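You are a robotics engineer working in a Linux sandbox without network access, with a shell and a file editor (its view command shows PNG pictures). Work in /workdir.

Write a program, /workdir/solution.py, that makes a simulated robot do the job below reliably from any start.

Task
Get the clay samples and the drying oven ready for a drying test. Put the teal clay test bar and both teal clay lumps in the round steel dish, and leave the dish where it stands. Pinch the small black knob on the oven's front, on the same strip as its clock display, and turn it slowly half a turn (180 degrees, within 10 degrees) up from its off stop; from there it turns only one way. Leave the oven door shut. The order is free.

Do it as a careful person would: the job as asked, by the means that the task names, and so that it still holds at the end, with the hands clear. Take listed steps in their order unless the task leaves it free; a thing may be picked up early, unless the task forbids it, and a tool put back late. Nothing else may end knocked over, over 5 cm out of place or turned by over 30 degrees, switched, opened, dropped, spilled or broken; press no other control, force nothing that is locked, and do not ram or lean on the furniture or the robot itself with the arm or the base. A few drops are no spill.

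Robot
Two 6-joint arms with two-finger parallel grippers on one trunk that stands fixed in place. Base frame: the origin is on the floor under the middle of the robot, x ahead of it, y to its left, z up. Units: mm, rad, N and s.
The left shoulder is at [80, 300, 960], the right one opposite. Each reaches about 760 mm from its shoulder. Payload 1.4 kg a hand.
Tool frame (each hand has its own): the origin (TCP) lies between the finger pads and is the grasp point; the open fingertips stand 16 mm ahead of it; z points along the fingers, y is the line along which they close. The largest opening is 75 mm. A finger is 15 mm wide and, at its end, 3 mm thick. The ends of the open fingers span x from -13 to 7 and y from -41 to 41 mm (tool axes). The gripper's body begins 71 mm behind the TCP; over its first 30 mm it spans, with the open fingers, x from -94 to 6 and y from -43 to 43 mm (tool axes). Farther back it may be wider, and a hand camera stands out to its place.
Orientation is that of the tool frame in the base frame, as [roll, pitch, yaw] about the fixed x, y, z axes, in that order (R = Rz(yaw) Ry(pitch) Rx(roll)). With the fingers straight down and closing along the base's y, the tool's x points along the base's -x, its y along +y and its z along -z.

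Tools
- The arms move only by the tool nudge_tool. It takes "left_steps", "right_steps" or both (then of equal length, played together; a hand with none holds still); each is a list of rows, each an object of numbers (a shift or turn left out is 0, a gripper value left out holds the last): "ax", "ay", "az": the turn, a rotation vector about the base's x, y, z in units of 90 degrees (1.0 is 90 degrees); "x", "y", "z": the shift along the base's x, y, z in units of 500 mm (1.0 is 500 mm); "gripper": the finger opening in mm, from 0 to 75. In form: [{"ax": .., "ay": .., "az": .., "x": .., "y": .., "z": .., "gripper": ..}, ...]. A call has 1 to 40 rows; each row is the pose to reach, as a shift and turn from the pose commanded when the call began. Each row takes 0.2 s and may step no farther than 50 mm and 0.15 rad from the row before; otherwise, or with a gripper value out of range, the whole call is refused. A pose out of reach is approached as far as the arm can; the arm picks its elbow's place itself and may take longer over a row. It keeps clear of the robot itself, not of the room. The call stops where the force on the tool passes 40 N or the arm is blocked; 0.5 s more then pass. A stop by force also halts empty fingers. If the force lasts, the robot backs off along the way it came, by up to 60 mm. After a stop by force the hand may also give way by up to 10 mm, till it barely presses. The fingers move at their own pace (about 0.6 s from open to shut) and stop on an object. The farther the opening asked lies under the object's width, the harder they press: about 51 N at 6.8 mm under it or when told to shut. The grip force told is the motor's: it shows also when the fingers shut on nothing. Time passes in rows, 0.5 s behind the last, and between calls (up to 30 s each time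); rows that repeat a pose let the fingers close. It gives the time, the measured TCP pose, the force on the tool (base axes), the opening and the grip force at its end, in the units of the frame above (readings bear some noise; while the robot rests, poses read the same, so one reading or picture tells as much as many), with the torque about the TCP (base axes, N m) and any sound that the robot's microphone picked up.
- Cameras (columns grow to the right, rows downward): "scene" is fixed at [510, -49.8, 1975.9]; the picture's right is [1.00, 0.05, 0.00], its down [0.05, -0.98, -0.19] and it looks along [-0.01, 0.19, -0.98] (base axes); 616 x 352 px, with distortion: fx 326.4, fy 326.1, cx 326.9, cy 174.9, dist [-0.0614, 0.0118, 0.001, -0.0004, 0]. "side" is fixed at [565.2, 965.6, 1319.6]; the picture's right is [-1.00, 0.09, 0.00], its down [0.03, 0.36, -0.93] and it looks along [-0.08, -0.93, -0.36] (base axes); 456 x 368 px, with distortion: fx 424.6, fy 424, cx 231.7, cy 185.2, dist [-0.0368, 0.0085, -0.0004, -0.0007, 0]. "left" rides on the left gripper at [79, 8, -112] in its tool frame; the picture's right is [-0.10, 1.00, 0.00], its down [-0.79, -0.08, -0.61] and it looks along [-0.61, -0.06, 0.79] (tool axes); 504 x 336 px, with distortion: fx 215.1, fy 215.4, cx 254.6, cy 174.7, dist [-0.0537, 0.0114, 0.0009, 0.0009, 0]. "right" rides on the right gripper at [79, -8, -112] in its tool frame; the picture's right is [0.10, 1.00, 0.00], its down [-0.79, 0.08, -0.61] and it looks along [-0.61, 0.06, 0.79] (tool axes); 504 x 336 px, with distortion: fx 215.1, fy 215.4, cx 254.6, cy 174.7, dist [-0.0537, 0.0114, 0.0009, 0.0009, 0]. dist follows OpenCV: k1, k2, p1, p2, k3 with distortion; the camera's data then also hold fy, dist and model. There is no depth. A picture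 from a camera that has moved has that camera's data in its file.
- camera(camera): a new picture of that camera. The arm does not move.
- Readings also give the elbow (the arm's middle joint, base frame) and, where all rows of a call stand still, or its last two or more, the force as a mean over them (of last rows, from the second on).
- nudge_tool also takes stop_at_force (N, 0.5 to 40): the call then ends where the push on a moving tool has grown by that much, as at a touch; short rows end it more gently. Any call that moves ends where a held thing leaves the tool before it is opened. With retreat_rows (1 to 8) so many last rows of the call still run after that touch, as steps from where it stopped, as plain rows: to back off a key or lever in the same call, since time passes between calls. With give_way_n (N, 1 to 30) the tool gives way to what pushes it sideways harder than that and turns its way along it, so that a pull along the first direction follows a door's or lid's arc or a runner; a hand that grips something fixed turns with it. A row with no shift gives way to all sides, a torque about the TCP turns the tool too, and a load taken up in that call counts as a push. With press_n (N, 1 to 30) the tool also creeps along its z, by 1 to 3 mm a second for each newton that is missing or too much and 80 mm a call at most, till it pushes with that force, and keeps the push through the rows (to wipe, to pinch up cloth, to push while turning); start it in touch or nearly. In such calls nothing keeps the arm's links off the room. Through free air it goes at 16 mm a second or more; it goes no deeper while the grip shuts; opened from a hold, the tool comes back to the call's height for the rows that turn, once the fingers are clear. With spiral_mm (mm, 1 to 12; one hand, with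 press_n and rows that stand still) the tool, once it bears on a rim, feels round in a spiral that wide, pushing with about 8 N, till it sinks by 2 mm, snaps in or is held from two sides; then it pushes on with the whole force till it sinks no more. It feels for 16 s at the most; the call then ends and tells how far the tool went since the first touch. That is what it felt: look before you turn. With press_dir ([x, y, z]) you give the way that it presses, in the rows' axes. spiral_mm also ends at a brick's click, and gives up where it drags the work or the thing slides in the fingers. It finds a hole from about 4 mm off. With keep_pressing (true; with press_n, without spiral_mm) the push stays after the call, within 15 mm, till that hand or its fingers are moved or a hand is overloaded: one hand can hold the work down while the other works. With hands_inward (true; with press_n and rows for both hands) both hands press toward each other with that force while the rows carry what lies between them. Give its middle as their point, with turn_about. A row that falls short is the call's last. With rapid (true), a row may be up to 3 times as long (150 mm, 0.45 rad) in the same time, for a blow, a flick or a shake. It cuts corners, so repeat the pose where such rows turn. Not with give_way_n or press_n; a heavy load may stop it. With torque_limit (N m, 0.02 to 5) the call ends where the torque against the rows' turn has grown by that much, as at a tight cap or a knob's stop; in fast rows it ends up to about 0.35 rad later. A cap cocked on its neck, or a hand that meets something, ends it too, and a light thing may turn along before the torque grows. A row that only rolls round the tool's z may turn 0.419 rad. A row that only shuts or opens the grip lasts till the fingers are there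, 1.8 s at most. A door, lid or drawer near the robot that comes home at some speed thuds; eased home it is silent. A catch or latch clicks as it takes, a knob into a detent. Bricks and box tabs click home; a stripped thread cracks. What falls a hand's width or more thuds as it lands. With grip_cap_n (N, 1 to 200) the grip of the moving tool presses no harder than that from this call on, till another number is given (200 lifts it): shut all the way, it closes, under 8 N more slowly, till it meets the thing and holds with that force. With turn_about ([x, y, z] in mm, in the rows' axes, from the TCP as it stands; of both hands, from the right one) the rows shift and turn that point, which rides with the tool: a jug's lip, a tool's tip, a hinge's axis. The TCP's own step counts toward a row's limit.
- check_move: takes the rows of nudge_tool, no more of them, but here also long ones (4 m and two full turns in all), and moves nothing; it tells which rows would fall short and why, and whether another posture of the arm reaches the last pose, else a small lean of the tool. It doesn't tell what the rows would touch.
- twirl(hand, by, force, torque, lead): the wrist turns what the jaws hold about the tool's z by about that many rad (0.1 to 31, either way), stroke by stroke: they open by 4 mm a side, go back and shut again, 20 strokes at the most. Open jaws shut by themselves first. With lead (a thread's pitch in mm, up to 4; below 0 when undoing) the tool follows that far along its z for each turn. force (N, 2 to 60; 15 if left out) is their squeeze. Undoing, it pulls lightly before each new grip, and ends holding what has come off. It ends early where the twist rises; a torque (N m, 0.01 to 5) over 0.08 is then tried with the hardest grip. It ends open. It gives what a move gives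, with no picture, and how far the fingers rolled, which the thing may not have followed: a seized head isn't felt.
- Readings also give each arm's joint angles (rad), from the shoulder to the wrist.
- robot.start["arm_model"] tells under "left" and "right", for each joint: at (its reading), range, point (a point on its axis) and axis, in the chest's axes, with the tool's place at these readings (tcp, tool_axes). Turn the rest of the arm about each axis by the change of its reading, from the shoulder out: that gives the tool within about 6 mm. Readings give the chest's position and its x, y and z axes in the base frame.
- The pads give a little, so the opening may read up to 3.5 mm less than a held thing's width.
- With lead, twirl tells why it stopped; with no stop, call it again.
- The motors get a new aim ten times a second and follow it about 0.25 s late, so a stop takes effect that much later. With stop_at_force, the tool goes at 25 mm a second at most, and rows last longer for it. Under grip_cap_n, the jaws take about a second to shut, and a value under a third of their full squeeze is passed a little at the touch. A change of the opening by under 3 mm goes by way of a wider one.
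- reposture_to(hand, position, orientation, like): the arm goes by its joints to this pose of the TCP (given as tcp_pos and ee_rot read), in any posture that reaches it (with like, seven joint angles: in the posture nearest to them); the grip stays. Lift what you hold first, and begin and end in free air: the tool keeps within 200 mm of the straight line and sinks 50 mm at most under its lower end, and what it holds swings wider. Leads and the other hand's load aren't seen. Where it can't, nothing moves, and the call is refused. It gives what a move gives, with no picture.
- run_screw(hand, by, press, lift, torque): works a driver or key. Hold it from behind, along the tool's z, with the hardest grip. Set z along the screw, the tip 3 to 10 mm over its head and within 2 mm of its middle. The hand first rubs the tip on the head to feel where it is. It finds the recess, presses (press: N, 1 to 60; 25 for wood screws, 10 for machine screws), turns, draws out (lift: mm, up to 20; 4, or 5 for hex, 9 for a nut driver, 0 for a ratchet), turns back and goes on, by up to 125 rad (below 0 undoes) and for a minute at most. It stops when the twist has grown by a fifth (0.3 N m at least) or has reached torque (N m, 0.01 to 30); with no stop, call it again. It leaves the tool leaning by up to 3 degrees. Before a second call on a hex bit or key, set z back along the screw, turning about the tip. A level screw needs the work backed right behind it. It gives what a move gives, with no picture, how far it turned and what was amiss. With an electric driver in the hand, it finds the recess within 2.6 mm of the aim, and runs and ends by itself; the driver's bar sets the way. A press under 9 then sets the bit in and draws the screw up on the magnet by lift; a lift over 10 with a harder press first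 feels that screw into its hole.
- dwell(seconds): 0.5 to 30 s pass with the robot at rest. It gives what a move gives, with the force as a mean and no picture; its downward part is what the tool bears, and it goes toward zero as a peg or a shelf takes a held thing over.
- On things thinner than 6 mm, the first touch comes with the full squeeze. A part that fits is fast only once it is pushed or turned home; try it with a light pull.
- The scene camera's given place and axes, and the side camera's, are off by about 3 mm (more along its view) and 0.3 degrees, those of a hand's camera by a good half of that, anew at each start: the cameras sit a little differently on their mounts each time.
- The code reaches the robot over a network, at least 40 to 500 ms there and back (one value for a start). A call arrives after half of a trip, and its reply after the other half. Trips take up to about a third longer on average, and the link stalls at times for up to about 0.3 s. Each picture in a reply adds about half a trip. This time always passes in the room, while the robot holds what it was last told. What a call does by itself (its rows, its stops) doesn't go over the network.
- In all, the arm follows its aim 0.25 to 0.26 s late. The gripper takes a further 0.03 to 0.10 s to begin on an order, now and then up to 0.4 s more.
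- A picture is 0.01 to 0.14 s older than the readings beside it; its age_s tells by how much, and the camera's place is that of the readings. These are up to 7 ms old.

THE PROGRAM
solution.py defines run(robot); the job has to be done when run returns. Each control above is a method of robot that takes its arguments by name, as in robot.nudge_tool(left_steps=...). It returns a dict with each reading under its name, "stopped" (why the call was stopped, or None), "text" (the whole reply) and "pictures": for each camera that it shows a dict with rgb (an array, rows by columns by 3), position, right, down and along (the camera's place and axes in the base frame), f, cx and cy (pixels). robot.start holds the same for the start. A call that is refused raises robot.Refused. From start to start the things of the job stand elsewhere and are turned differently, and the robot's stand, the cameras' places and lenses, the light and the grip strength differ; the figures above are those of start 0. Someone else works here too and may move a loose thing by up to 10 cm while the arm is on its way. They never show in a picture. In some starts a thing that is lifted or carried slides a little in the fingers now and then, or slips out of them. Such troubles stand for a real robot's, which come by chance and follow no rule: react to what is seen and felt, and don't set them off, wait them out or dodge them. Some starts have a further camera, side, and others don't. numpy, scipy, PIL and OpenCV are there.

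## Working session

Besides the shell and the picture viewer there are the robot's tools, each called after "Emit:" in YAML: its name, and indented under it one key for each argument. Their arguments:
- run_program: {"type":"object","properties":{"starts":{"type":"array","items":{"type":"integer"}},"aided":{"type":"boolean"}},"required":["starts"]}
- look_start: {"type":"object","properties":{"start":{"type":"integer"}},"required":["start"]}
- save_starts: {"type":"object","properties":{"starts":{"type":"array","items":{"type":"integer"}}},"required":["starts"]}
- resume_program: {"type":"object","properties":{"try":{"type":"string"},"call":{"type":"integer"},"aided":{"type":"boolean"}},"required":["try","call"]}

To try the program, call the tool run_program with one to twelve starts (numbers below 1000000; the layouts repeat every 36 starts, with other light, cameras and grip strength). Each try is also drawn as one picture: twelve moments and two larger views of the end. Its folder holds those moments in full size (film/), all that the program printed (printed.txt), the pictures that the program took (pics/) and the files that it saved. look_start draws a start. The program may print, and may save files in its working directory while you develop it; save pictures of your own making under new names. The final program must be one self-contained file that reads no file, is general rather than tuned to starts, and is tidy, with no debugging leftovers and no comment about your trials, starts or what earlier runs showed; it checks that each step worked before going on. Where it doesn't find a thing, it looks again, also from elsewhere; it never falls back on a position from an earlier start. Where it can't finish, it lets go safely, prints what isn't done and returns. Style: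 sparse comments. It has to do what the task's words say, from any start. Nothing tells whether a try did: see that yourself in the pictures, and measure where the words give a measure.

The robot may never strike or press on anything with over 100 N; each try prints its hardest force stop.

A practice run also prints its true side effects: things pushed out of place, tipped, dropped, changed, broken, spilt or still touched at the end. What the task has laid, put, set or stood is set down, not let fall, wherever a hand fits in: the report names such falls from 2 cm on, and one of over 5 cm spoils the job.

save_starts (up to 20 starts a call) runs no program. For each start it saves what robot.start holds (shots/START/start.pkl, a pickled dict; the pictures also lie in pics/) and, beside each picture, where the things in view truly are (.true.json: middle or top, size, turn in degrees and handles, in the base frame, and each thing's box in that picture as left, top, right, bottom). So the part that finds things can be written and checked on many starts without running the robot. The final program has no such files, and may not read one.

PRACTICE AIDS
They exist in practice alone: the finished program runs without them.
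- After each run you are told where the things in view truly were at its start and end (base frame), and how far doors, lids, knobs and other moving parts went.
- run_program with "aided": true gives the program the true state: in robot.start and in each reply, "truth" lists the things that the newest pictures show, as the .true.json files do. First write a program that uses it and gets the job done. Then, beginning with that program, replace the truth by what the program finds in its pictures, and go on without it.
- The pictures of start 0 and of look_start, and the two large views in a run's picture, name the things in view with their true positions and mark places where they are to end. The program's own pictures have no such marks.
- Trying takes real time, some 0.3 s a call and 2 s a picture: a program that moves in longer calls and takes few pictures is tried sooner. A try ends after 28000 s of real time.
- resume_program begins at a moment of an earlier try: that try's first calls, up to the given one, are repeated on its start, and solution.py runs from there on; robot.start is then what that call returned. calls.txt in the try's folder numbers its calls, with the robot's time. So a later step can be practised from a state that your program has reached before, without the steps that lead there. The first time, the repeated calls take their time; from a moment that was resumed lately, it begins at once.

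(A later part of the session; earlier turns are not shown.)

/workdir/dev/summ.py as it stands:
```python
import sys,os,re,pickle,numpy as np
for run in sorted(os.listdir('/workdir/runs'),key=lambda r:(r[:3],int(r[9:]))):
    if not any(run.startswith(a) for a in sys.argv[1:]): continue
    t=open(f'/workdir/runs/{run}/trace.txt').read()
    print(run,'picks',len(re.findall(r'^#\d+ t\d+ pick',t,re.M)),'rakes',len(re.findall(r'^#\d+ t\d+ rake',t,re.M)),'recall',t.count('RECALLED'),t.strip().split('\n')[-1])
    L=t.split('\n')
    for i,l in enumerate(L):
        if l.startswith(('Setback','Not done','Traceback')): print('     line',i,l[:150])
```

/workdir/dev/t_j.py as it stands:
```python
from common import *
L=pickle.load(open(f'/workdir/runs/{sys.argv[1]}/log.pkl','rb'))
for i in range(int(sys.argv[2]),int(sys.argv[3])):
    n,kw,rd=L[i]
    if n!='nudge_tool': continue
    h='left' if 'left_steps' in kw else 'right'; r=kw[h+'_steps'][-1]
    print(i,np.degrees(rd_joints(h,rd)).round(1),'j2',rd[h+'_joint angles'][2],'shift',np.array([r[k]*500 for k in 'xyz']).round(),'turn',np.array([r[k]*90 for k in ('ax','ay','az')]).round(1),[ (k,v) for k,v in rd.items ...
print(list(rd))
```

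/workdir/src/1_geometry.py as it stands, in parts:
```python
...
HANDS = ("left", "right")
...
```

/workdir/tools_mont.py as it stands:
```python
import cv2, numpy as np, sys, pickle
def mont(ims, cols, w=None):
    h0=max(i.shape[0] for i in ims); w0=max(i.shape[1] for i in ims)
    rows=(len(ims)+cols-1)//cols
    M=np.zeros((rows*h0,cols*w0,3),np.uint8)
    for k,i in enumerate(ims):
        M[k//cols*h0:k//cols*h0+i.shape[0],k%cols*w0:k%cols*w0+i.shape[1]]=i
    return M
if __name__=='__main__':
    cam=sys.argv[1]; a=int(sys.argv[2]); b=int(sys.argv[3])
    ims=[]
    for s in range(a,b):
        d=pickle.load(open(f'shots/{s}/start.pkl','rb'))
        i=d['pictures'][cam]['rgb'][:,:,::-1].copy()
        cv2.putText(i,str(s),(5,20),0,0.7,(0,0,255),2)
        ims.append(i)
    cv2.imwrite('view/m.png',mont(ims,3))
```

Emit:
run_program:
  starts: [13,17,11,0,5,6,7,8,9,10,12,20]
  aided: true

```text
start 13: the program ran to its end; ended at 332 s after 215 calls; force stops 0; side effects: none; picture: runs/019_start13/film.png
truly, at the start (base frame, mm): clay test bar middle [567.0, 109.0, 912.0], turned 178.0 degrees; steel parts dish middle [574.0, -164.0, 921.0], turned 150.0 degrees; clay lump middle [604.0, 29.0, 909.0], turned -29.0 degrees; clay lump middle [683.0, 295.0, 910.0], turned 130.0 degrees; drying oven heat dial middle [704.0, -240.0, 972.0], turned to 0.0 degrees (shut 0.0, open 270.0); bench scale tare button middle [776.0, 420.0, 964.0], slid to -0.0 (shut 0.0, open 2.0)
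truly, at the end (base frame, mm): clay test bar middle [573.0, -144.0, 926.0], turned -178.0 degrees; steel parts dish middle [575.0, -164.0, 921.0], turned 151.0 degrees; clay lump middle [561.0, -185.0, 923.0], turned 53.0 degrees; clay lump middle [598.0, -197.0, 924.0], turned 71.0 degrees; drying oven heat dial middle [704.0, -240.0, 972.0], turned to 180.7 degrees (shut 0.0, open 270.0); bench scale tare button middle [776.0, 420.0, 964.0], slid to -0.0 (shut 0.0, open 2.0); drying oven door middle [721.0, -83.0, 1255.0], turned to 0.0 degrees (shut 0.0, open 110.0)
truly, parts that move: drying oven heat dial turns from 0 (shut) to 270 (open) degrees: 0 at the start, 0 to 180.8 on the way, 180.7 at the end; bench scale tare button slides from 0 (shut) to 2 (open) mm: -0 at the start, -0 to -0 on the way, -0 at the end; drying oven door turns from 0 (shut) to 110 (open) degrees: 0 at the start, 0 to 0 on the way, 0 at the end

start 17: the program ran to its end; ended at 441 s after 250 calls; force stops 0; side effects: none; picture: runs/019_start17/film.png
truly, at the start (base frame, mm): clay test bar middle [566.0, 156.0, 912.0], turned -102.0 degrees; steel parts dish middle [648.0, -78.0, 921.0], turned 69.0 degrees; clay lump middle [699.0, 209.0, 909.0], turned -30.0 degrees; clay lump middle [662.0, 319.0, 910.0], turned -110.0 degrees; drying oven heat dial middle [754.0, -240.0, 972.0], turned to 0.0 degrees (shut 0.0, open 270.0)
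truly, at the end (base frame, mm): clay test bar middle [662.0, -90.0, 926.0], turned -123.0 degrees; steel parts dish middle [645.0, -78.0, 921.0], turned 65.0 degrees; clay lump middle [614.0, -72.0, 923.0], turned 122.0 degrees; clay lump middle [643.0, -45.0, 924.0], turned -163.0 degrees; drying oven heat dial middle [754.0, -240.0, 972.0], turned to 179.8 degrees (shut 0.0, open 270.0)
truly, parts that move: drying oven heat dial turns from 0 (shut) to 270 (open) degrees: 0 at the start, 0 to 179.8 on the way, 179.8 at the end; drying oven door turns from 0 (shut) to 110 (open) degrees: 0 at the start, 0 to 0 on the way, 0 at the end; bench scale tare button slides from 0 (shut) to 2 (open) mm: -0 at the start, -0 to -0 on the way, -0 at the end

start 11: the program ran to its end; ended at 270 s after 173 calls; force stops 0; side effects: test bar tipped; clay test bar was let fall 3 cm into its place; picture: runs/019_start11/film.png
truly, at the start (base frame, mm): clay test bar middle [563.0, 131.0, 912.0], turned -55.0 degrees; steel parts dish middle [561.0, -162.0, 921.0], turned -72.0 degrees; clay lump middle [542.0, 237.0, 909.0], turned 95.0 degrees; clay lump middle [673.0, 333.0, 910.0], turned 78.0 degrees; drying oven heat dial middle [704.0, -290.0, 972.0], turned to 0.0 degrees (shut 0.0, open 270.0); bench scale tare button middle [776.0, 370.0, 964.0], slid to -0.0 (shut 0.0, open 2.0)
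truly, at the end (base frame, mm): clay test bar middle [560.0, -162.0, 929.0], turned 22.0 degrees; steel parts dish middle [560.0, -162.0, 921.0], turned -75.0 degrees; clay lump middle [580.0, -200.0, 923.0], turned 15.0 degrees; clay lump middle [543.0, -121.0, 924.0], turned 14.0 degrees; drying oven heat dial middle [704.0, -290.0, 972.0], turned to 180.0 degrees (shut 0.0, open 270.0); bench scale tare button middle [776.0, 370.0, 964.0], slid to -0.0 (shut 0.0, open 2.0); drying oven door middle [721.0, -133.0, 1255.0], turned to 0.0 degrees (shut 0.0, open 110.0)
truly, parts that move: drying oven heat dial turns from 0 (shut) to 270 (open) degrees: 0 at the start, 0 to 180 on the way, 180 at the end; bench scale tare button slides from 0 (shut) to 2 (open) mm: -0 at the start, -0 to -0 on the way, -0 at the end; drying oven door turns from 0 (shut) to 110 (open) degrees: 0 at the start, 0 to 0 on the way, 0 at the end

start 0: the program ran to its end; ended at 253 s after 142 calls; force stops 0; side effects: none; picture: runs/019_start0/film.png
truly, at the start (base frame, mm): clay test bar middle [668.0, 248.0, 912.0], turned -40.0 degrees; steel parts dish middle [623.0, 13.0, 921.0], turned -36.0 degrees; clay lump middle [560.0, 253.0, 909.0], turned -79.0 degrees; clay lump middle [607.0, 454.0, 910.0], turned 19.0 degrees; drying oven heat dial middle [704.0, -190.0, 972.0], turned to 0.0 degrees (shut 0.0, open 270.0); bench scale tare button middle [776.0, 470.0, 964.0], slid to -0.0 (shut 0.0, open 2.0)
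truly, at the end (base frame, mm): clay test bar middle [632.0, 30.0, 926.0], turned -40.0 degrees; steel parts dish middle [618.0, 13.0, 921.0], turned -29.0 degrees; clay lump middle [581.0, 6.0, 923.0], turned -110.0 degrees; clay lump middle [614.0, -25.0, 924.0], turned -1.0 degrees; drying oven heat dial middle [704.0, -190.0, 972.0], turned to 180.2 degrees (shut 0.0, open 270.0); bench scale tare button middle [776.0, 470.0, 964.0], slid to -0.0 (shut 0.0, open 2.0)
truly, parts that move: drying oven heat dial turns from 0 (shut) to 270 (open) degrees: 0 at the start, 0 to 180.5 on the way, 180.2 at the end; bench scale tare button slides from 0 (shut) to 2 (open) mm: -0 at the start, -0 to -0 on the way, -0 at the end; drying oven door turns from 0 (shut) to 110 (open) degrees: 0 at the start, 0 to 0 on the way, 0 at the end

start 5: the program ran to its end; ended at 295 s after 171 calls; force stops 0; side effects: none; picture: runs/019_start5/film.png
truly, at the start (base frame, mm): clay test bar middle [587.0, 85.0, 912.0], turned 172.0 degrees; steel parts dish middle [620.0, -86.0, 921.0], turned -59.0 degrees; clay lump middle [553.0, 180.0, 909.0], turned 146.0 degrees; clay lump middle [543.0, 289.0, 910.0], turned 82.0 degrees; drying oven heat dial middle [704.0, -290.0, 972.0], turned to 0.0 degrees (shut 0.0, open 270.0); bench scale tare button middle [776.0, 370.0, 964.0], slid to -0.0 (shut 0.0, open 2.0)
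truly, at the end (base frame, mm): clay test bar middle [619.0, -68.0, 926.0], turned 179.0 degrees; steel parts dish middle [620.0, -89.0, 921.0], turned -63.0 degrees; clay lump middle [599.0, -111.0, 923.0], turned 179.0 degrees; clay lump middle [641.0, -118.0, 924.0], turned 49.0 degrees; drying oven heat dial middle [704.0, -290.0, 972.0], turned to 179.8 degrees (shut 0.0, open 270.0); bench scale tare button middle [776.0, 370.0, 964.0], slid to -0.0 (shut 0.0, open 2.0); drying oven door middle [721.0, -133.0, 1255.0], turned to 0.0 degrees (shut 0.0, open 110.0)
truly, parts that move: drying oven heat dial turns from 0 (shut) to 270 (open) degrees: 0 at the start, 0 to 179.8 on the way, 179.8 at the end; bench scale tare button slides from 0 (shut) to 2 (open) mm: -0 at the start, -0 to -0 on the way, -0 at the end; drying oven door turns from 0 (shut) to 110 (open) degrees: 0 at the start, 0 to 0 on the way, 0 at the end

start 6: the program ran to its end; ended at 393 s after 203 calls; force stops 0; side effects: none; picture: runs/019_start6/film.png
truly, at the start (base frame, mm): clay test bar middle [660.0, 60.0, 912.0], turned -123.0 degrees; steel parts dish middle [563.0, -130.0, 921.0], turned -88.0 degrees; clay lump middle [572.0, 150.0, 909.0], turned -33.0 degrees; clay lump middle [539.0, 261.0, 910.0], turned -77.0 degrees; drying oven heat dial middle [704.0, -240.0, 972.0], turned to 0.0 degrees (shut 0.0, open 270.0); bench scale tare button middle [776.0, 420.0, 964.0], slid to -0.0 (shut 0.0, open 2.0)
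truly, at the end (base frame, mm): clay test bar middle [570.0, -127.0, 926.0], turned -117.0 degrees; steel parts dish middle [559.0, -130.0, 921.0], turned -89.0 degrees; clay lump middle [539.0, -104.0, 923.0], turned -39.0 degrees; clay lump middle [522.0, -150.0, 924.0], turned -100.0 degrees; drying oven heat dial middle [704.0, -240.0, 972.0], turned to 179.5 degrees (shut 0.0, open 270.0); bench scale tare button middle [776.0, 420.0, 964.0], slid to -0.0 (shut 0.0, open 2.0); drying oven door middle [721.0, -83.0, 1255.0], turned to 0.0 degrees (shut 0.0, open 110.0)
truly, parts that move: drying oven heat dial turns from 0 (shut) to 270 (open) degrees: 0 at the start, 0 to 179.5 on the way, 179.5 at the end; bench scale tare button slides from 0 (shut) to 2 (open) mm: -0 at the start, -0 to -0 on the way, -0 at the end; drying oven door turns from 0 (shut) to 110 (open) degrees: 0 at the start, 0 to 0 on the way, 0 at the end

start 7: the program ran to its end; ended at 337 s after 206 calls; force stops 0; side effects: none; picture: runs/019_start7/film.png
truly, at the start (base frame, mm): clay test bar middle [673.0, 202.0, 912.0], turned 5.0 degrees; steel parts dish middle [626.0, -132.0, 921.0], turned -102.0 degrees; clay lump middle [565.0, 181.0, 909.0], turned -49.0 degrees; clay lump middle [572.0, 332.0, 910.0], turned -50.0 degrees; drying oven heat dial middle [704.0, -240.0, 972.0], turned to 0.0 degrees (shut 0.0, open 270.0)
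truly, at the end (base frame, mm): clay test bar middle [629.0, -152.0, 926.0], turned 8.0 degrees; steel parts dish middle [625.0, -131.0, 921.0], turned -104.0 degrees; clay lump middle [639.0, -94.0, 923.0], turned -50.0 degrees; clay lump middle [591.0, -110.0, 924.0], turned -73.0 degrees; drying oven heat dial middle [704.0, -240.0, 972.0], turned to 180.3 degrees (shut 0.0, open 270.0); drying oven door middle [721.0, -83.0, 1255.0], turned to 0.0 degrees (shut 0.0, open 110.0)
truly, parts that move: drying oven heat dial turns from 0 (shut) to 270 (open) degrees: 0 at the start, 0 to 180.3 on the way, 180.3 at the end; drying oven door turns from 0 (shut) to 110 (open) degrees: 0 at the start, 0 to 0 on the way, 0 at the end; bench scale tare button slides from 0 (shut) to 2 (open) mm: -0 at the start, -0 to -0 on the way, -0 at the end

start 8: the program ran to its end; ended at 388 s after 230 calls; force stops 0; side effects: none; picture: runs/019_start8/film.png
truly, at the start (base frame, mm): clay test bar middle [560.0, 6.0, 912.0], turned 117.0 degrees; steel parts dish middle [607.0, -194.0, 921.0], turned 56.0 degrees; clay lump middle [644.0, 118.0, 909.0], turned 149.0 degrees; clay lump middle [685.0, 326.0, 910.0], turned -49.0 degrees; drying oven heat dial middle [704.0, -190.0, 972.0], turned to 0.0 degrees (shut 0.0, open 270.0); bench scale tare button middle [776.0, 470.0, 964.0], slid to -0.0 (shut 0.0, open 2.0)
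truly, at the end (base frame, mm): clay test bar middle [604.0, -207.0, 926.0], turned 165.0 degrees; steel parts dish middle [610.0, -187.0, 921.0], turned 47.0 degrees; clay lump middle [603.0, -159.0, 923.0], turned 77.0 degrees; clay lump middle [639.0, -168.0, 924.0], turned -99.0 degrees; drying oven heat dial middle [704.0, -190.0, 972.0], turned to 180.7 degrees (shut 0.0, open 270.0); bench scale tare button middle [776.0, 470.0, 964.0], slid to -0.0 (shut 0.0, open 2.0)
truly, parts that move: drying oven heat dial turns from 0 (shut) to 270 (open) degrees: 0 at the start, 0 to 180.7 on the way, 180.7 at the end; bench scale tare button slides from 0 (shut) to 2 (open) mm: -0 at the start, -0 to -0 on the way, -0 at the end; drying oven door turns from 0 (shut) to 110 (open) degrees: 0 at the start, 0 to 0 on the way, 0 at the end

start 9: the program ran to its end; ended at 346 s after 221 calls; force stops 0; side effects: none; picture: runs/019_start9/film.png
truly, at the start (base frame, mm): clay test bar middle [541.0, 47.0, 912.0], turned 174.0 degrees; steel parts dish middle [583.0, -180.0, 921.0], turned 153.0 degrees; clay lump middle [513.0, 203.0, 909.0], turned 113.0 degrees; clay lump middle [656.0, 355.0, 910.0], turned -139.0 degrees; drying oven heat dial middle [704.0, -290.0, 972.0], turned to 0.0 degrees (shut 0.0, open 270.0); bench scale tare button middle [776.0, 370.0, 964.0], slid to -0.0 (shut 0.0, open 2.0)
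truly, at the end (base frame, mm): clay test bar middle [582.0, -180.0, 926.0], turned -171.0 degrees; steel parts dish middle [582.0, -181.0, 921.0], turned 152.0 degrees; clay lump middle [564.0, -146.0, 923.0], turned 67.0 degrees; clay lump middle [590.0, -224.0, 924.0], turned -103.0 degrees; drying oven heat dial middle [704.0, -290.0, 972.0], turned to 179.8 degrees (shut 0.0, open 270.0); bench scale tare button middle [776.0, 370.0, 964.0], slid to -0.0 (shut 0.0, open 2.0); drying oven door middle [721.0, -133.0, 1255.0], turned to 0.0 degrees (shut 0.0, open 110.0)
truly, parts that move: drying oven heat dial turns from 0 (shut) to 270 (open) degrees: 0 at the start, 0 to 179.8 on the way, 179.8 at the end; bench scale tare button slides from 0 (shut) to 2 (open) mm: -0 at the start, -0 to -0 on the way, -0 at the end; drying oven door turns from 0 (shut) to 110 (open) degrees: 0 at the start, 0 to 0 on the way, 0 at the end

start 10: the program ran to its end; ended at 254 s after 148 calls; force stops 0; side effects: none; picture: runs/019_start10/film.png
truly, at the start (base frame, mm): clay test bar middle [524.0, 119.0, 912.0], turned -143.0 degrees; steel parts dish middle [585.0, -75.0, 921.0], turned 160.0 degrees; clay lump middle [616.0, 245.0, 909.0], turned 103.0 degrees; clay lump middle [667.0, 224.0, 910.0], turned -86.0 degrees; drying oven heat dial middle [704.0, -190.0, 972.0], turned to 0.0 degrees (shut 0.0, open 270.0); bench scale tare button middle [776.0, 470.0, 964.0], slid to -0.0 (shut 0.0, open 2.0)
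truly, at the end (base frame, mm): clay test bar middle [581.0, -76.0, 926.0], turned -140.0 degrees; steel parts dish middle [584.0, -76.0, 921.0], turned 157.0 degrees; clay lump middle [580.0, -120.0, 923.0], turned 44.0 degrees; clay lump middle [560.0, -43.0, 924.0], turned -118.0 degrees; drying oven heat dial middle [704.0, -190.0, 972.0], turned to 179.8 degrees (shut 0.0, open 270.0); bench scale tare button middle [776.0, 470.0, 964.0], slid to -0.0 (shut 0.0, open 2.0)
truly, parts that move: drying oven heat dial turns from 0 (shut) to 270 (open) degrees: 0 at the start, 0 to 179.8 on the way, 179.8 at the end; bench scale tare button slides from 0 (shut) to 2 (open) mm: -0 at the start, -0 to -0 on the way, -0 at the end; drying oven door turns from 0 (shut) to 110 (open) degrees: 0 at the start, 0 to 0 on the way, 0 at the end

start 12: the program ran to its end; ended at 284 s after 181 calls; force stops 0; side effects: none; picture: runs/019_start12/film.png
truly, at the start (base frame, mm): clay test bar middle [600.0, -23.0, 912.0], turned 53.0 degrees; steel parts dish middle [566.0, -260.0, 921.0], turned 169.0 degrees; clay lump middle [605.0, 99.0, 909.0], turned 46.0 degrees; clay lump middle [592.0, 243.0, 910.0], turned -75.0 degrees; drying oven heat dial middle [704.0, -240.0, 972.0], turned to 0.0 degrees (shut 0.0, open 270.0); bench scale tare button middle [776.0, 420.0, 964.0], slid to -0.0 (shut 0.0, open 2.0)
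truly, at the end (base frame, mm): clay test bar middle [580.0, -265.0, 926.0], turned 59.0 degrees; steel parts dish middle [565.0, -259.0, 921.0], turned 167.0 degrees; clay lump middle [557.0, -214.0, 924.0], turned 32.0 degrees; clay lump middle [526.0, -258.0, 924.0], turned -124.0 degrees; drying oven heat dial middle [704.0, -240.0, 972.0], turned to 180.3 degrees (shut 0.0, open 270.0); bench scale tare button middle [776.0, 420.0, 964.0], slid to -0.0 (shut 0.0, open 2.0); drying oven door middle [721.0, -83.0, 1255.0], turned to -0.0 degrees (shut 0.0, open 110.0)
truly, parts that move: drying oven heat dial turns from 0 (shut) to 270 (open) degrees: 0 at the start, 0 to 181.4 on the way, 180.3 at the end; bench scale tare button slides from 0 (shut) to 2 (open) mm: -0 at the start, -0 to -0 on the way, -0 at the end; drying oven door turns from 0 (shut) to 110 (open) degrees: 0 at the start, 0 to 0 on the way, -0 at the end

start 20: the program ran to its end; ended at 217 s after 135 calls; force stops 0; side effects: none; picture: runs/019_start20/film.png
truly, at the start (base frame, mm): clay test bar middle [623.0, -74.0, 912.0], turned -27.0 degrees; steel parts dish middle [561.0, -334.0, 921.0], turned 160.0 degrees; clay lump middle [531.0, -104.0, 909.0], turned 81.0 degrees; clay lump middle [542.0, 100.0, 910.0], turned 147.0 degrees; drying oven heat dial middle [704.0, -290.0, 972.0], turned to 0.0 degrees (shut 0.0, open 270.0)
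truly, at the end (base frame, mm): clay test bar middle [565.0, -317.0, 926.0], turned -7.0 degrees; steel parts dish middle [562.0, -339.0, 921.0], turned 160.0 degrees; clay lump middle [539.0, -368.0, 923.0], turned 96.0 degrees; clay lump middle [576.0, -372.0, 924.0], turned 102.0 degrees; drying oven heat dial middle [704.0, -290.0, 972.0], turned to 180.5 degrees (shut 0.0, open 270.0); bench scale tare button middle [776.0, 370.0, 964.0], slid to -0.0 (shut 0.0, open 2.0); drying oven door middle [721.0, -133.0, 1255.0], turned to 0.0 degrees (shut 0.0, open 110.0)
truly, parts that move: drying oven heat dial turns from 0 (shut) to 270 (open) degrees: 0 at the start, 0 to 180.5 on the way, 180.5 at the end; drying oven door turns from 0 (shut) to 110 (open) degrees: 0 at the start, 0 to 0 on the way, 0 at the end; bench scale tare button slides from 0 (shut) to 2 (open) mm: -0 at the start, -0 to -0 on the way, -0 at the end
```

```bash
cd /workdir; python3 dev/summ.py 019; grep -n -E 'pick\(.*\)$|set_down.*\)$|Setback' runs/019_start11/trace.txt | cut -c1-200
```

```text
019_start0 picks 3 rakes 0 recall 0 END calls 142 clock 253 cpu 20
019_start5 picks 4 rakes 0 recall 0 END calls 171 clock 295 cpu 22
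019_start6 picks 4 rakes 0 recall 0 END calls 203 clock 392 cpu 26
     line 237 Setback: the second lump cannot be set down.
019_start7 picks 6 rakes 0 recall 0 END calls 206 clock 336 cpu 30
     line 145 Setback: the left hand has lost its load.
     line 236 Setback: the fingers do not get round the first lump.
019_start8 picks 6 rakes 0 recall 0 END calls 230 clock 388 cpu 32
019_start9 picks 6 rakes 0 recall 0 END calls 221 clock 346 cpu 33
     line 42 Setback: the right hand has lost its load.
     line 144 Setback: the dish is not seen where it was.
019_start10 picks 3 rakes 0 recall 0 END calls 148 clock 253 cpu 22
019_start11 picks 5 rakes 0 recall 0 END calls 173 clock 270 cpu 27
     line 85 Setback: the right hand has lost its load.
019_start12 picks 4 rakes 0 recall 0 END calls 181 clock 284 cpu 23
019_start13 picks 6 rakes 0 recall 0 END calls 215 clock 332 cpu 31
     line 92 Setback: the right hand has lost its load.
     line 229 Setback: the dish is not seen where it was.
019_start17 picks 7 rakes 0 recall 0 END calls 250 clock 440 cpu 31
     line 43 Setback: the right hand has lost its load.
     line 152 Setback: the left arm has no free way with its load.
     line 258 Setback: the first lump slides in the fingers.
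     line 292 Setback: the left hand has lost its load.
019_start20 picks 3 rakes 0 recall 0 END calls 135 clock 217 cpu 21
20:#10 t19 pick(left T(5.8 bar left t45 l0 s0 o56 h305 [573.4 -32.2   0.    0.    0. ]))
34:#19 t32 set_down(left T(5.8 bar left t45 l0 s0 o56 h305 [573.4 -32.2   0.    0.    0. ]))
65:#31 t55 pick(right T(15.8 bar right t38 l0 s0 o56 h-0 None))
80:#41 t67 set_down(right T(15.8 bar right t38 l0 s0 o56 h-0 None))
86:Setback: the right hand has lost its load.
95:#47 t76 pick(left T(1.3 first lump left t45 l0 s-2 o70 h0 [572.2   7.1   0.    0.    0. ]))
112:#59 t94 set_down(left T(1.3 first lump left t45 l0 s-2 o70 h0 [572.2   7.1   0.    0.    0. ]))
138:#69 t109 pick(right T(11.9 first lump right t38 l0 s-2 o70 h30 None))
158:#84 t130 set_down(right T(11.9 first lump right t38 l0 s-2 o70 h30 None))
195:#100 t155 pick(left T(4.8 second lump left t51 l0 s-2 o70 h0 None))
214:#114 t173 set_down(left T(4.8 second lump left t51 l0 s-2 o70 h0 None))
```

```bash
cd /workdir && sed -n 74,94p runs/019_start11/trace.txt | cut -c1-260; python3 - <<'P'
import pickle
L=pickle.load(open('/workdir/runs/019_start11/log.pkl','rb'))
for i in (43,44,47): print(i,L[i][2]['stopped'],[t for t in L[i][2].get('truth',[]) if 'test bar' in t['name']])
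P
for s in 7 9 13 17; do grep -B9 'lost its load' runs/019_start$s/trace.txt | grep -E 'stopped|held|w +[0-9]\.' | cut -c1-230; echo; done
```

```text
   #39 approach([567.9 -34.3 919.7] arr 2.00) -> 1.74 err [-0.2 -1.1 -1.3] sag [-0.  -0.1  0.2 -0.3 -0.   0.1]
      #40 t66 r rows 4 tcp [569.5 -27.6 924. ] F [1.  0.7 1.6] w 29.4 53.8  
      #41 t67 r rows 4 tcp [568.7 -27.6 934.8] F [-5.5 -3.2 -3.3] w 29.4 54.1  
         held test bar [ 2.5  4.1 -7.9] tilt 0 z 922.0
   #41 pick(right T(15.8 bar right t38 l0 s0 o56 h-0 None)) -> None {dish:[ 562.9 -163.9    0.     0.     0. ] firs:[544.  236.2  -0.1   0.    0. ] oven:[ 716.3 -293.2   -0.2    0.     0. ] seco:[671.2 331.1  -0.1   0.    0. ]} in []
      TRUE bar[570.0, -31.0, 922.0, 0.0, 0] dish[561.0, -162.0, 921.0, -72.0, 0] lump0[542.0, 237.0, 909.0, 95.0, 22] lump1[673.0, 333.0, 910.0, 78.0, 26]
#41 t67 set_down(right T(15.8 bar right t38 l0 s0 o56 h-0 None))
   #42 observe(view:scene) -> {dish:0.83 firs:1.00 oven:0.95 seco:1.00} 
      #43 t71 r rows 11 tcp [ 559.6 -169.8  986.4] F [ 0.5  0.5 -1. ] w 0.0 36.8 stopped in row 11 (right hand): the held thing left the tool; the commanded pose is now the measured one 
#43 t71 let_go(right)
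      #44 t72 r rows 4 tcp [ 559.6 -169.7  986.4] F [-3.1 -0.1 -1.7] w 9.9 0.0  
      #45 t73 r rows 1 tcp [ 559.7 -169.7  986.4] F [-2.5 -0.9 -1. ] w 9.9 0.0  
Setback: the right hand has lost its load.
#45 t73 survey()
      #46 t76 r rows 11 tcp [ 394.9 -296.8 1062.8] F [2.6 1.7 1.7] w 9.9 0.1  
   #47 find_dish( view:scene) -> [0.65 [ 563.7 -163.4    0.     0.     0. ]] 
   #47 observe(view:scene) -> {dish:0.76 oven:0.94} 
   #47 find_clay( view:scene) -> {bar:[ 555.8 -159.3    0.3   13.     0. ] firs:[542.9 236.7  -0.    0.    0. ] seco:[673.2 330.4  -0.    0.    0. ]} 
   #47 observe(view:scene) -> {bar:0.86 dish:0.80 firs:1.00 oven:0.94 seco:1.00} 
   #47 survey() -> None {bar:[ 559.2 -153.5   15.4   13.     0. ] dish:[ 562.7 -164.8    0.     0.     0. ] firs:[543.3 236.5  -0.2   0.    0. ] oven:[ 716.3 -293.3   -0.2    0.     0. ] seco:[673.8 330.6  -0.2   0.    0. ]} in [bar]
      TRUE bar[558.0, -149.0, 929.0, 15.0, 90] dish[561.0, -162.0, 921.0, -72.0, 0] lump0[542.0, 237.0, 909.0, 95.0, 22] lump1[673.0, 333.0, 910.0, 78.0, 26]
43 stopped in row 11 (right hand): the held thing left the tool; the commanded pose is now the measured one [{'name': 'clay test bar', 'centre': [558.0, -149.0, 929.0], 'size': [100.0, 30.0, 25.0], 'yaw': 15.0, 'tilt': 90, 'foot_top_z': [914.0, 944.0]}]
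44 None [{'name': 'clay test bar', 'centre': [558.0, -149.0, 929.0], 'size': [100.0, 30.0, 25.0], 'yaw': 15.0, 'tilt': 90, 'foot_top_z': [914.0, 944.0]}]
47 None [{'name': 'clay test bar', 'centre': [558.0, -149.0, 929.0], 'size': [100.0, 30.0, 25.0], 'yaw': 15.0, 'tilt': 90, 'foot_top_z': [914.0, 944.0]}]
         held lump [14.7 -2.7 -6.4] tilt 22 z 923.0
      #75 t119 l rows 23 tcp [577.1  84.8 933.4] F [ 7.4 -2.7  0.2] w 18.7 0.1 stopped in row 9 (left hand): the held thing left the tool; the commanded pose is now the measured one 

         held test bar [  6.7  -2.1 -10.7] tilt 1 z 923.0
      #24 t38 r rows 18 tcp [564.9 -46.  958.3] F [-4.8 -3.  -0.7] w 0.0 39.8 stopped in row 10 (right hand): the held thing left the tool; the commanded pose is now the measured one 
      #25 t40 r rows 4 tcp [565.1 -46.4 958.5] F [-0.4 -0.1 -0.1] w 9.9 0.1  
      #26 t41 r rows 4 tcp [552.2 -42.8 972.4] F [ 6.7  3.1 -1. ] w 9.9 0.0  

         held lump [  6.4  -2.8 -11.1] tilt 23 z 912.0
      #52 t77 r rows 17 tcp [586.8 -34.7 938.9] F [-2.5 -2.3 -0.8] w 20.5 0.1 stopped in row 8 (right hand): the held thing left the tool; the commanded pose is now the measured one 

         held test bar [  4.9  -4.  -18. ] tilt 13 z 917.0
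      #25 t47 r rows 18 tcp [ 620.8  -17.8 1000. ] F [3.8 0.9 2. ] w 0.0 42.5 stopped in row 14 (right hand): the held thing left the tool; the commanded pose is now the measured one 
         held lump [15.5 -0.3 -8.1] tilt 29 z 913.0
      #160 t282 l rows 20 tcp [610.    5.  961.1] F [ 2.2 -2.6  0.8] w 8.1 0.1 stopped in row 16 (left hand): the held thing left the tool; the commanded pose is now the measured one 
```

```bash
cd /workdir/dev && python3 - <<'P'
from common import *
import glob
for d in sorted(glob.glob('/workdir/runs/01[4-9]*/log.pkl')):
    L=pickle.load(open(d,'rb')); T=[[ (t['name'][5:9],t.get('tilt')) for t in l[-1].get('truth') or [] if 'clay' in t['name']] for l in L]
    T=[t for t in T if len(t)==3]
    if T and max(abs(a[1]-b[1]) for a,b in zip(T[0],T[-1]))>12: print(d[14:26],T[0],T[-1])
ims=[]
for run,ns in(('019_start11',(32,70,85,101)),('019_start0',(10,11,12,13,14)),('019_start20',(10,11,12,13,14))):
    L=pickle.load(open(f'/workdir/runs/{run}/log.pkl','rb'))
    k=0
    for i,(n,kw,rd) in enumerate(L):
        if n=='camera' and kw['camera'] in HANDS and any(0<=i-m<=2 for m in ns) and k<(4 if '11' in run else 1):
            ims.append(np.array(rd['pictures'][kw['camera']]['rgb'])[:,:,::-1]); k+=1
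print(len(ims))
while len(ims)%3: ims.append(ims[0]*0)
cv2.imwrite('/workdir/dev/o.png',np.vstack([np.hstack(ims[i:i+3]) for i in range(0,len(ims),3)]))
P
```

```text
015_start30/ [('test', 0), ('lump', 22), ('lump', 26)] [('test', 0), ('lump', 142), ('lump', 26)]
016_start11/ [('test', 0), ('lump', 22), ('lump', 26)] [('test', 0), ('lump', 22), ('lump', 47)]
016_start15/ [('test', 0), ('lump', 22), ('lump', 26)] [('test', 0), ('lump', 22), ('lump', 161)]
016_start30/ [('test', 0), ('lump', 22), ('lump', 26)] [('test', 0), ('lump', 22), ('lump', 47)]
019_start11/ [('test', 0), ('lump', 22), ('lump', 26)] [('test', 90), ('lump', 22), ('lump', 26)]
019_start17/ [('test', 0), ('lump', 22), ('lump', 26)] [('test', 0), ('lump', 143), ('lump', 26)]
6
```

View /workdir/dev/o.png

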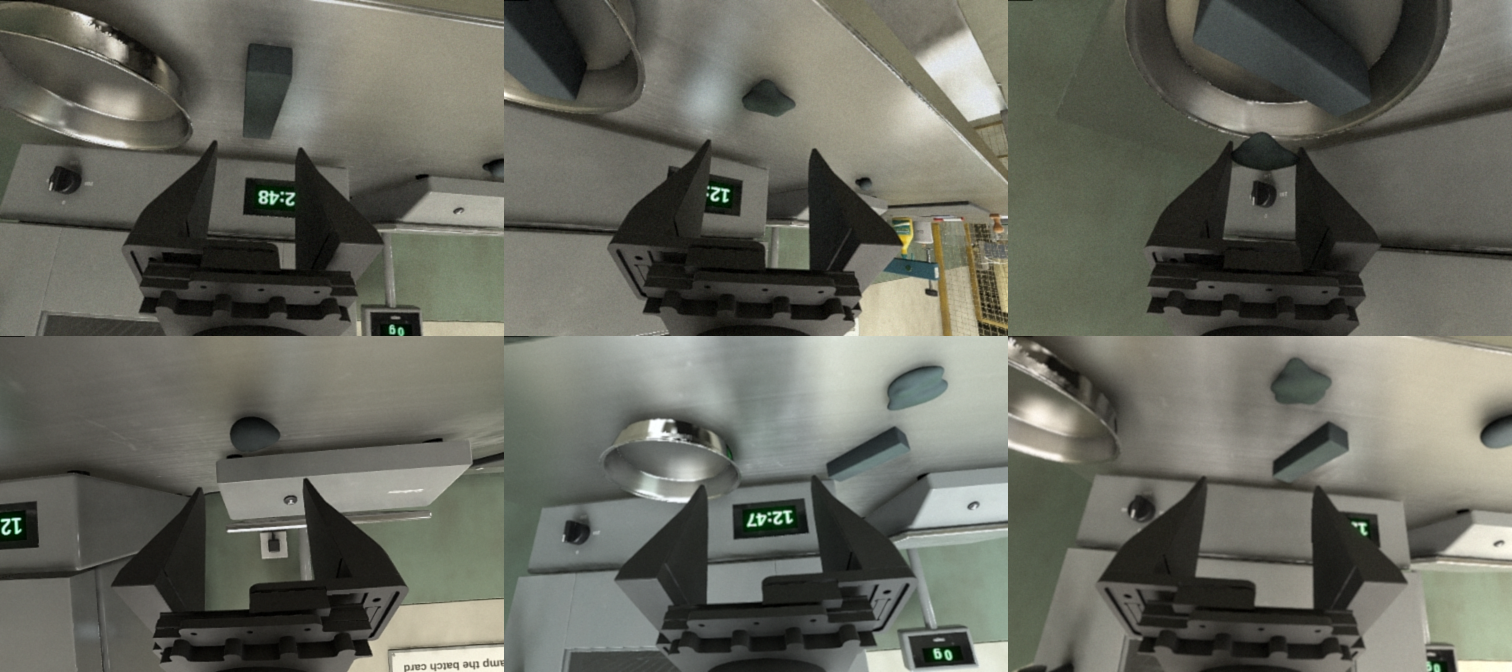

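```bash
cd /workdir && f(){ sed -n "$2" runs/019_start$1/trace.txt | grep -v -E 'held|rows' | cut -c1-290; echo; }; f 6 140,238p; f 7 214,238p; f 17 112,153p; f 9 138,146p; f 13 222,231p
```

```text
#77 t143 survey()
   #79 find_dish( view:scene) -> [0.82 [ 559.5 -126.5    0.     0.     0. ]] 
   #79 observe(view:scene) -> {bar:0.84 dish:0.97 firs:1.00 oven:0.87} 
   #79 find_clay( view:scene) -> {seco:[536.6 267.7   0.    0.    0. ]} 
   #79 observe(view:scene) -> {bar:0.91 dish:0.97 firs:1.00 oven:0.86 seco:1.00} 
   #79 survey() -> None {bar:[ 570.2 -123.5   60.1   13.     0. ] dish:[ 559.7 -126.3    0.     0.     0. ] firs:[539.6 -99.3 -15.   13.    0. ] oven:[ 714.9 -236.5    0.4    0.     0. ] seco:[537.4 270.3   0.4   0.    0. ]} in [bar first lump]
      TRUE bar[572.0, -128.0, 926.0, -120.0, 0] dish[561.0, -130.0, 921.0, -92.0, 0] lump0[542.0, -103.0, 923.0, -41.0, 22] lump1[539.0, 261.0, 910.0, -77.0, 26]
#79 t148 pick(left T(5.3 second lump left t51 l0 s-2 o70 h0 None))
   #81 observe(view:left) -> {oven:0.96 seco:0.97} off [ 0.7  1.  -1.   2.5  0.5 -4.3] tcp [-2.9  3.6 -7.5]
   #88 approach([531.2 266.4 917.5] arr 2.00) -> 1.25 err [0.2 0.1 1.2] sag [-0.1 -0.1 -0.1 -0.1  0.1 -0. ]
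   #92 pick(left T(5.3 second lump left t51 l0 s-2 o70 h0 None)) -> None {bar:[ 570.2 -123.5   60.1   13.     0. ] dish:[ 559.7 -126.3    0.     0.     0. ] firs:[539.6 -99.3 -15.   13.    0. ] oven:[ 715.1 -236.4    0.4    0.     0. ]} in [bar first lump]
      TRUE bar[572.0, -128.0, 926.0, -120.0, 0] dish[561.0, -130.0, 921.0, -92.0, 0] lump0[542.0, -103.0, 923.0, -41.0, 22] lump1[538.0, 261.0, 922.0, -78.0, 27]
#92 t173 set_down(left T(5.3 second lump left t51 l0 s-2 o70 h0 None))
   #93 observe(view:scene) -> {bar:0.88 dish:0.97 firs:1.00 oven:0.86} 
   #95 observe(view:left) -> {bar:0.78 dish:0.86 oven:0.59} off [ 0.6  1.  -1.1  2.3  0.7 -4.1] tcp [ 1.5  6.6 -8.8]
   #102 approach([ 514.8 -142.2  930.5] arr 2.50) -> 16.80 err [ 4.3 -1.2 16.1] sag [-0.  -0.1 -0.2  0.   0.   0. ]
   #104 observe(view:left) -> {bar:0.68 dish:0.67 oven:0.58} off [ 0.6  1.  -1.2  2.3  0.7 -4.2] tcp [ 1.1  6.2 -8.3]
   #110 approach([ 515.9 -149.7  930.5] arr 2.50) -> 18.59 err [ 3.4 -2.3 18. ] sag [-0.   0.  -0.4  0.2  0.   0. ]
   #112 observe(view:left) -> {bar:0.76 dish:0.89 firs:0.25 oven:0.61} off [ 0.7  1.1 -1.1  2.5  1.1 -4.1] tcp [  2.2   8.9 -10.3]
   #122 approach([ 512.6 -143.   930.5] arr 2.50) -> 20.00 err [ 3.7 -3.2 19.3] sag [-0.  -0.2 -0.2 -0.   0.   0. ]
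#123 t230 let_go(left)
   #125 approach([533.1 265.4 914.1] arr 3) -> 2.49 err [ 0.1 -1.2  2. ] sag [ 0.1 -0.2 -0.2 -0.1  0.  -0.1]
Setback: the second lump cannot be set down.

#113 t180 survey()
   #115 find_dish( view:scene) -> [0.65 [ 622.9 -132.5    0.     0.     0. ]] 
   #115 observe(view:scene) -> {bar:0.82 dish:0.71 oven:1.00 seco:1.00} 
   #115 find_clay( view:scene) -> {firs:[572.4  93.5   0.    0.    0. ]} 
   #115 observe(view:scene) -> {bar:0.87 dish:0.72 firs:1.00 oven:1.00 seco:1.00} 
   #115 survey() -> None {bar:[ 626.6 -152.5    7.3   13.     0. ] dish:[ 621.5 -131.6    0.     0.     0. ] firs:[572.5  93.3   0.1   0.    0. ] oven:[ 712.1 -239.6    0.1    0.     0. ] seco:[ 589.6 -108.9  -30.    13.     0. ]} in [bar second lump]
      TRUE bar[629.0, -152.0, 926.0, 8.0, 0] dish[625.0, -131.0, 921.0, -103.0, 0] lump0[575.0, 91.0, 909.0, -50.0, 22] lump1[591.0, -111.0, 924.0, -73.0, 26]
#115 t184 pick(right T(10.2 first lump right t45 l0 s-2 o70 h45 None))
   #117 observe(view:right) -> {firs:1.00 oven:0.93} off [-0.2  2.8 -3.1  4.3 -1.7 -1.3] tcp [  0.6  -9.7 -18.5]
   #120 observe(view:right) -> {firs:1.00 oven:0.94} off [-0.   2.8 -3.   4.4 -1.6 -1.3] tcp [ -1.   -8.1 -19.2]
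   #125 approach([561.2  82.  918.3] arr 2.00) -> 40.28 err [-3.7 -3.  39.9] sag [-0.1 -0.6 -0.1 -0.4  0.1 -0.2]
#125 t200 let_go(right)
Setback: the fingers do not get round the first lump.
#127 t203 survey()

   #61 observe(view:left) -> {bar:0.55 dish:0.71 firs:1.00 oven:0.83 seco:1.00} off [-0.  -2.1  2.2 -2.6 -1.   1.8] tcp [ 1.2 -2.6  8.8]
   #61 look_out(left [694.9  56.6   0. ]) -> view:left 
#61 t111 pick(left T(7.4 second lump left t55 l0 s-2 o70 h0 None))
   #63 observe(view:left) -> {firs:0.73 oven:0.99 seco:1.00} off [ 0.3 -2.5  3.  -3.2 -1.4  1.9] tcp [-2.5 -0.1 10.7]
   #70 approach([658.6 318.  916.9] arr 2.00) -> 1.95 err [-0.5 -0.5 -1.7] sag [ 0.  -0.1  0.2 -0.7 -0.1 -0.1]
   #74 pick(left T(7.4 second lump left t55 l0 s-2 o70 h0 None)) -> None {bar:[663.9 -91.5  61.4  13.    0. ] dish:[651.2 -83.3   0.    0.    0. ] firs:[698.6 205.2  -0.1   0.    0. ] oven:[ 764.3 -243.7   -0.1    0.     0. ]} in [bar]
      TRUE bar[664.0, -88.0, 926.0, -120.0, 0] dish[648.0, -78.0, 921.0, 69.0, 0] lump0[699.0, 209.0, 909.0, -30.0, 22] lump1[663.0, 323.0, 921.0, -116.0, 26]
#74 t131 set_down(left T(7.4 second lump left t55 l0 s-2 o70 h0 None))
   #75 observe(view:scene) -> {bar:0.83 dish:0.76 firs:1.00 oven:0.99} 
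   #77 observe(view:left) -> {bar:0.30 dish:0.54 oven:0.62} off [-0.1 -2.   3.2 -3.3 -1.1  0.8] tcp [ 0.5 -4.1  8.7]
   #79 observe(view:left) -> {bar:0.55 dish:0.61 oven:0.73} off [-0.2 -1.8  2.8 -3.  -1.   0.8] tcp [-0.1 -5.7  8.1]
#80 t148 let_go(left)
   #83 approach([661.5 320.8 914.2] arr 3) -> 2.10 err [-0.5  1.3 -1.5] sag [ 0.1 -0.3  0.6 -1.2 -0.  -0.1]
Setback: the left arm has no free way with its load.

   #81 approach([509.8 202.6 915.3] arr 3) -> 2.83 err [1.3 1.5 2. ] sag [-0.4 -0.7 -0.1  0.1  0.3 -0.3]
Setback: the dish is not seen where it was.
#83 t132 survey()

#124 t191 let_go(right)
   #125 approach([560.7  25.2 917.2] arr 3) -> 2.55 err [0.7 1.5 1.8] sag [-0.1 -0.4 -0.3  0.2 -0.1 -0.2]
Setback: the dish is not seen where it was.
#127 t196 survey()
```

```bash
cd /workdir && f(){ sed -n "$2" runs/019_start$1/trace.txt | cut -c1-250; echo; }; f 7 221,234p; f 9 124,139p; f 13 210,223p; cd dev; python3 t_j.py 019_start7 116 126 | cut -c1-140 | head -9
```

```text
      TRUE bar[629.0, -152.0, 926.0, 8.0, 0] dish[625.0, -131.0, 921.0, -103.0, 0] lump0[575.0, 91.0, 909.0, -50.0, 22] lump1[591.0, -111.0, 924.0, -73.0, 26]
#115 t184 pick(right T(10.2 first lump right t45 l0 s-2 o70 h45 None))
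      #116 t190 r rows 17 tcp [547.8  71.  990.1] F [-9.  -6.  -3.2] w 69.4 0.0  
   #117 observe(view:right) -> {firs:1.00 oven:0.93} off [-0.2  2.8 -3.1  4.3 -1.7 -1.3] tcp [  0.6  -9.7 -18.5]
      #118 t192 r rows 3 tcp [538.4  70.9 987.7] F [11.3  9.2  3.7] w 69.4 0.0  
      #119 t193 r rows 2 tcp [538.5  69.1 993.1] F [10.1  7.7  2.9] w 69.4 0.0  
   #120 observe(view:right) -> {firs:1.00 oven:0.94} off [-0.   2.8 -3.   4.4 -1.6 -1.3] tcp [ -1.   -8.1 -19.2]
      #121 t195 r rows 2 tcp [539.4  68.3 996.3] F [3.8 3.6 0.2] w 69.4 0.0  
      #122 t197 r rows 5 tcp [551.6  78.4 970.7] F [ 0.  -1.3  1.6] w 69.4 0.1  
      #123 t198 r rows 2 tcp [557.1  82.8 956. ] F [-12.2  -8.4  -2.8] w 69.4 0.0  
      #124 t199 r rows 2 tcp [551.2  78.2 952.7] F [6.1 4.5 0.8] w 69.4 0.0  
      #125 t200 r rows 4 tcp [558.1  86.4 976.8] F [-6.7 -5.3 -4. ] w 69.4 0.1  
   #125 approach([561.2  82.  918.3] arr 2.00) -> 40.28 err [-3.7 -3.  39.9] sag [-0.1 -0.6 -0.1 -0.4  0.1 -0.2]
#125 t200 let_go(right)

      #73 t109 r rows 2 tcp [508.2 206.6 923.4] F [1.7 1.4 4.4] w 69.6 0.0  
      #74 t111 r rows 4 tcp [509.5 209.6 923.3] F [-0.8 -1.2  3.1] w 45.3 24.2  
      #75 t112 r rows 3 tcp [510.3 208.7 932.1] F [-6.8 -7.5 -2. ] w 45.3 24.4  
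         held lump [ 4.9 -3.8 -8.8] tilt 22 z 916.0
   #75 pick(right T(7.3 first lump right t55 l0 s-2 o70 h45 None)) -> None {bar:[ 590.2 -181.4   13.9   13.     0. ] dish:[ 584.2 -178.2    0.     0.     0. ] oven:[ 716.2 -288.6    0.3    0.     0. ] seco:[660.4 362.4   0.3   0.    0. ]} in [bar]
      TRUE bar[590.0, -183.0, 926.0, -166.0, 0] dish[583.0, -180.0, 921.0, 153.0, 0] lump0[515.0, 205.0, 916.0, 112.0, 22] lump1[656.0, 355.0, 910.0, -139.0, 26]
#75 t112 set_down(right T(7.3 first lump right t55 l0 s-2 o70 h45 None))
   #76 observe(view:scene) -> {bar:1.00 dish:0.87 oven:0.97 seco:1.00} 
      #77 t120 r rows 28 tcp [ 554.7 -131.   976.8] F [-7.6 -4.6 -2.6] w 45.3 24.5  
         held lump [ 5.8  3.  -5.3] tilt 21 z 967.0
   #78 observe(view:right) -> {} off [-0.4  0.2 -0.1  1.6  1.   2.2] tcp [-2.7 -2.6 -4.6]
      #79 t126 r rows 28 tcp [513.2 205.3 934.8] F [ -9.4 -12.   -2.6] w 44.7 26.7  
         held lump [ 4.7 -9.7 -6.7] tilt 22 z 921.0
#79 t126 let_go(right)
      #80 t128 r rows 3 tcp [514.  206.2 928.2] F [-2.  -3.4  0.8] w 44.7 26.8  
         held lump [ 4.5 -9.1 -6. ] tilt 22 z 915.0

      #117 t174 r rows 2 tcp [563.5  20.5 909.9] F [-7.8 -5.3  2.2] w 70.1 0.1  
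      #118 t175 r rows 2 tcp [564.2  19.6 909.7] F [-4.1 -2.3  2.2] w 70.1 0.0  
      #119 t178 r rows 4 tcp [564.8  20.1 910.1] F [-0.6 -0.1  3.6] w 44.0 27.5  
      #120 t179 r rows 3 tcp [565.3  19.  922.9] F [-7.5 -3.5 -3.2] w 44.0 26.9  
         held lump [ 3.8 -0.5 -9.3] tilt 27 z 922.0
   #120 pick(right T(9.9 first lump right t45 l0 s-2 o70 h30 None)) -> None {bar:[ 573.9 -138.8    0.6   13.     0. ] dish:[ 576.3 -158.6    0.     0.     0. ] oven:[ 715.4 -233.3    0.3    0.     0. ] seco:[ 560.  -177.4   60.    13.     0. ]} in [b
      TRUE bar[573.0, -145.0, 926.0, 180.0, 0] dish[574.0, -164.0, 921.0, 150.0, 0] lump0[560.0, -184.0, 924.0, 51.0, 27] lump1[564.0, 28.0, 922.0, 131.0, 27]
#120 t179 set_down(right T(9.9 first lump right t45 l0 s-2 o70 h30 None))
   #121 observe(view:scene) -> {bar:0.87 dish:0.75 oven:0.98 seco:1.00} 
      #122 t185 r rows 24 tcp [ 590.7 -195.2  964.8] F [-13.   -5.7  -4.7] w 43.7 25.5  
         held lump [ 5.3 -3.  -9.6] tilt 29 z 964.0
   #123 observe(view:right) -> {} off [ 1.1 -1.6  1.8 -1.7 -1.6  2.4] tcp [1.3 7.8 8.7]
      #124 t191 r rows 24 tcp [565.3  17.6 919.1] F [-9.7 -5.4 -3. ] w 43.1 27.6  
         held lump [ 4.  -3.7 -6.3] tilt 31 z 921.0

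116 [35.4 47.6 46.1 38.   8.1 -4.9] j2 0.0 shift [152. 369. -82.] turn [-8.8 20.3 44.8] 
118 [35.9 47.1 46.6 39.8  8.1 -5.5] j2 0.0 shift [-10.  -2.  10.] turn [-0.2 -0.   0.8] 
119 [35.8 46.1 47.5 39.3  8.2 -5.5] j2 0.0 shift [ 2. -3.  7.] turn [ 0.7 -0.8 -0.3] [('stopped', None)]
121 [35.6 45.5 48.2 38.5  8.3 -5.5] j2 0.0 shift [ 2. -1.  4.] turn [ 0.6 -0.7 -0.2] 
122 [35.9 49.2 47.7 34.7  7.8 -5.2] j2 0.0 shift [ 11.  12. -47.] turn [-0.9  1.2 -0.7] [('stopped', None)]
123 [35.9 51.2 47.4 32.9  7.9 -5.1] j2 0.0 shift [ 6.  5. -8.] turn [ 0.5 -0.2  0.2] [('stopped', None)]
124 [35.8 51.1 47.4 35.1  7.9 -5.1] j2 0.0 shift [-6. -4.  7.] turn [-0.5  0.8  0.1] [('stopped', None)]
125 [36.  50.5 45.2 33.7  8.3 -5. ] j2 0.0 shift [ 8.  8. 30.] turn [ 2.7 -3.8  0.3] [('stopped', None)]
['stopped', 'clock', 'left_tcp_pos', 'left_ee_rot', 'left_ft_force', 'left_moment', 'left_gripper_width', 'left_finger_force', 'left_joint a
```

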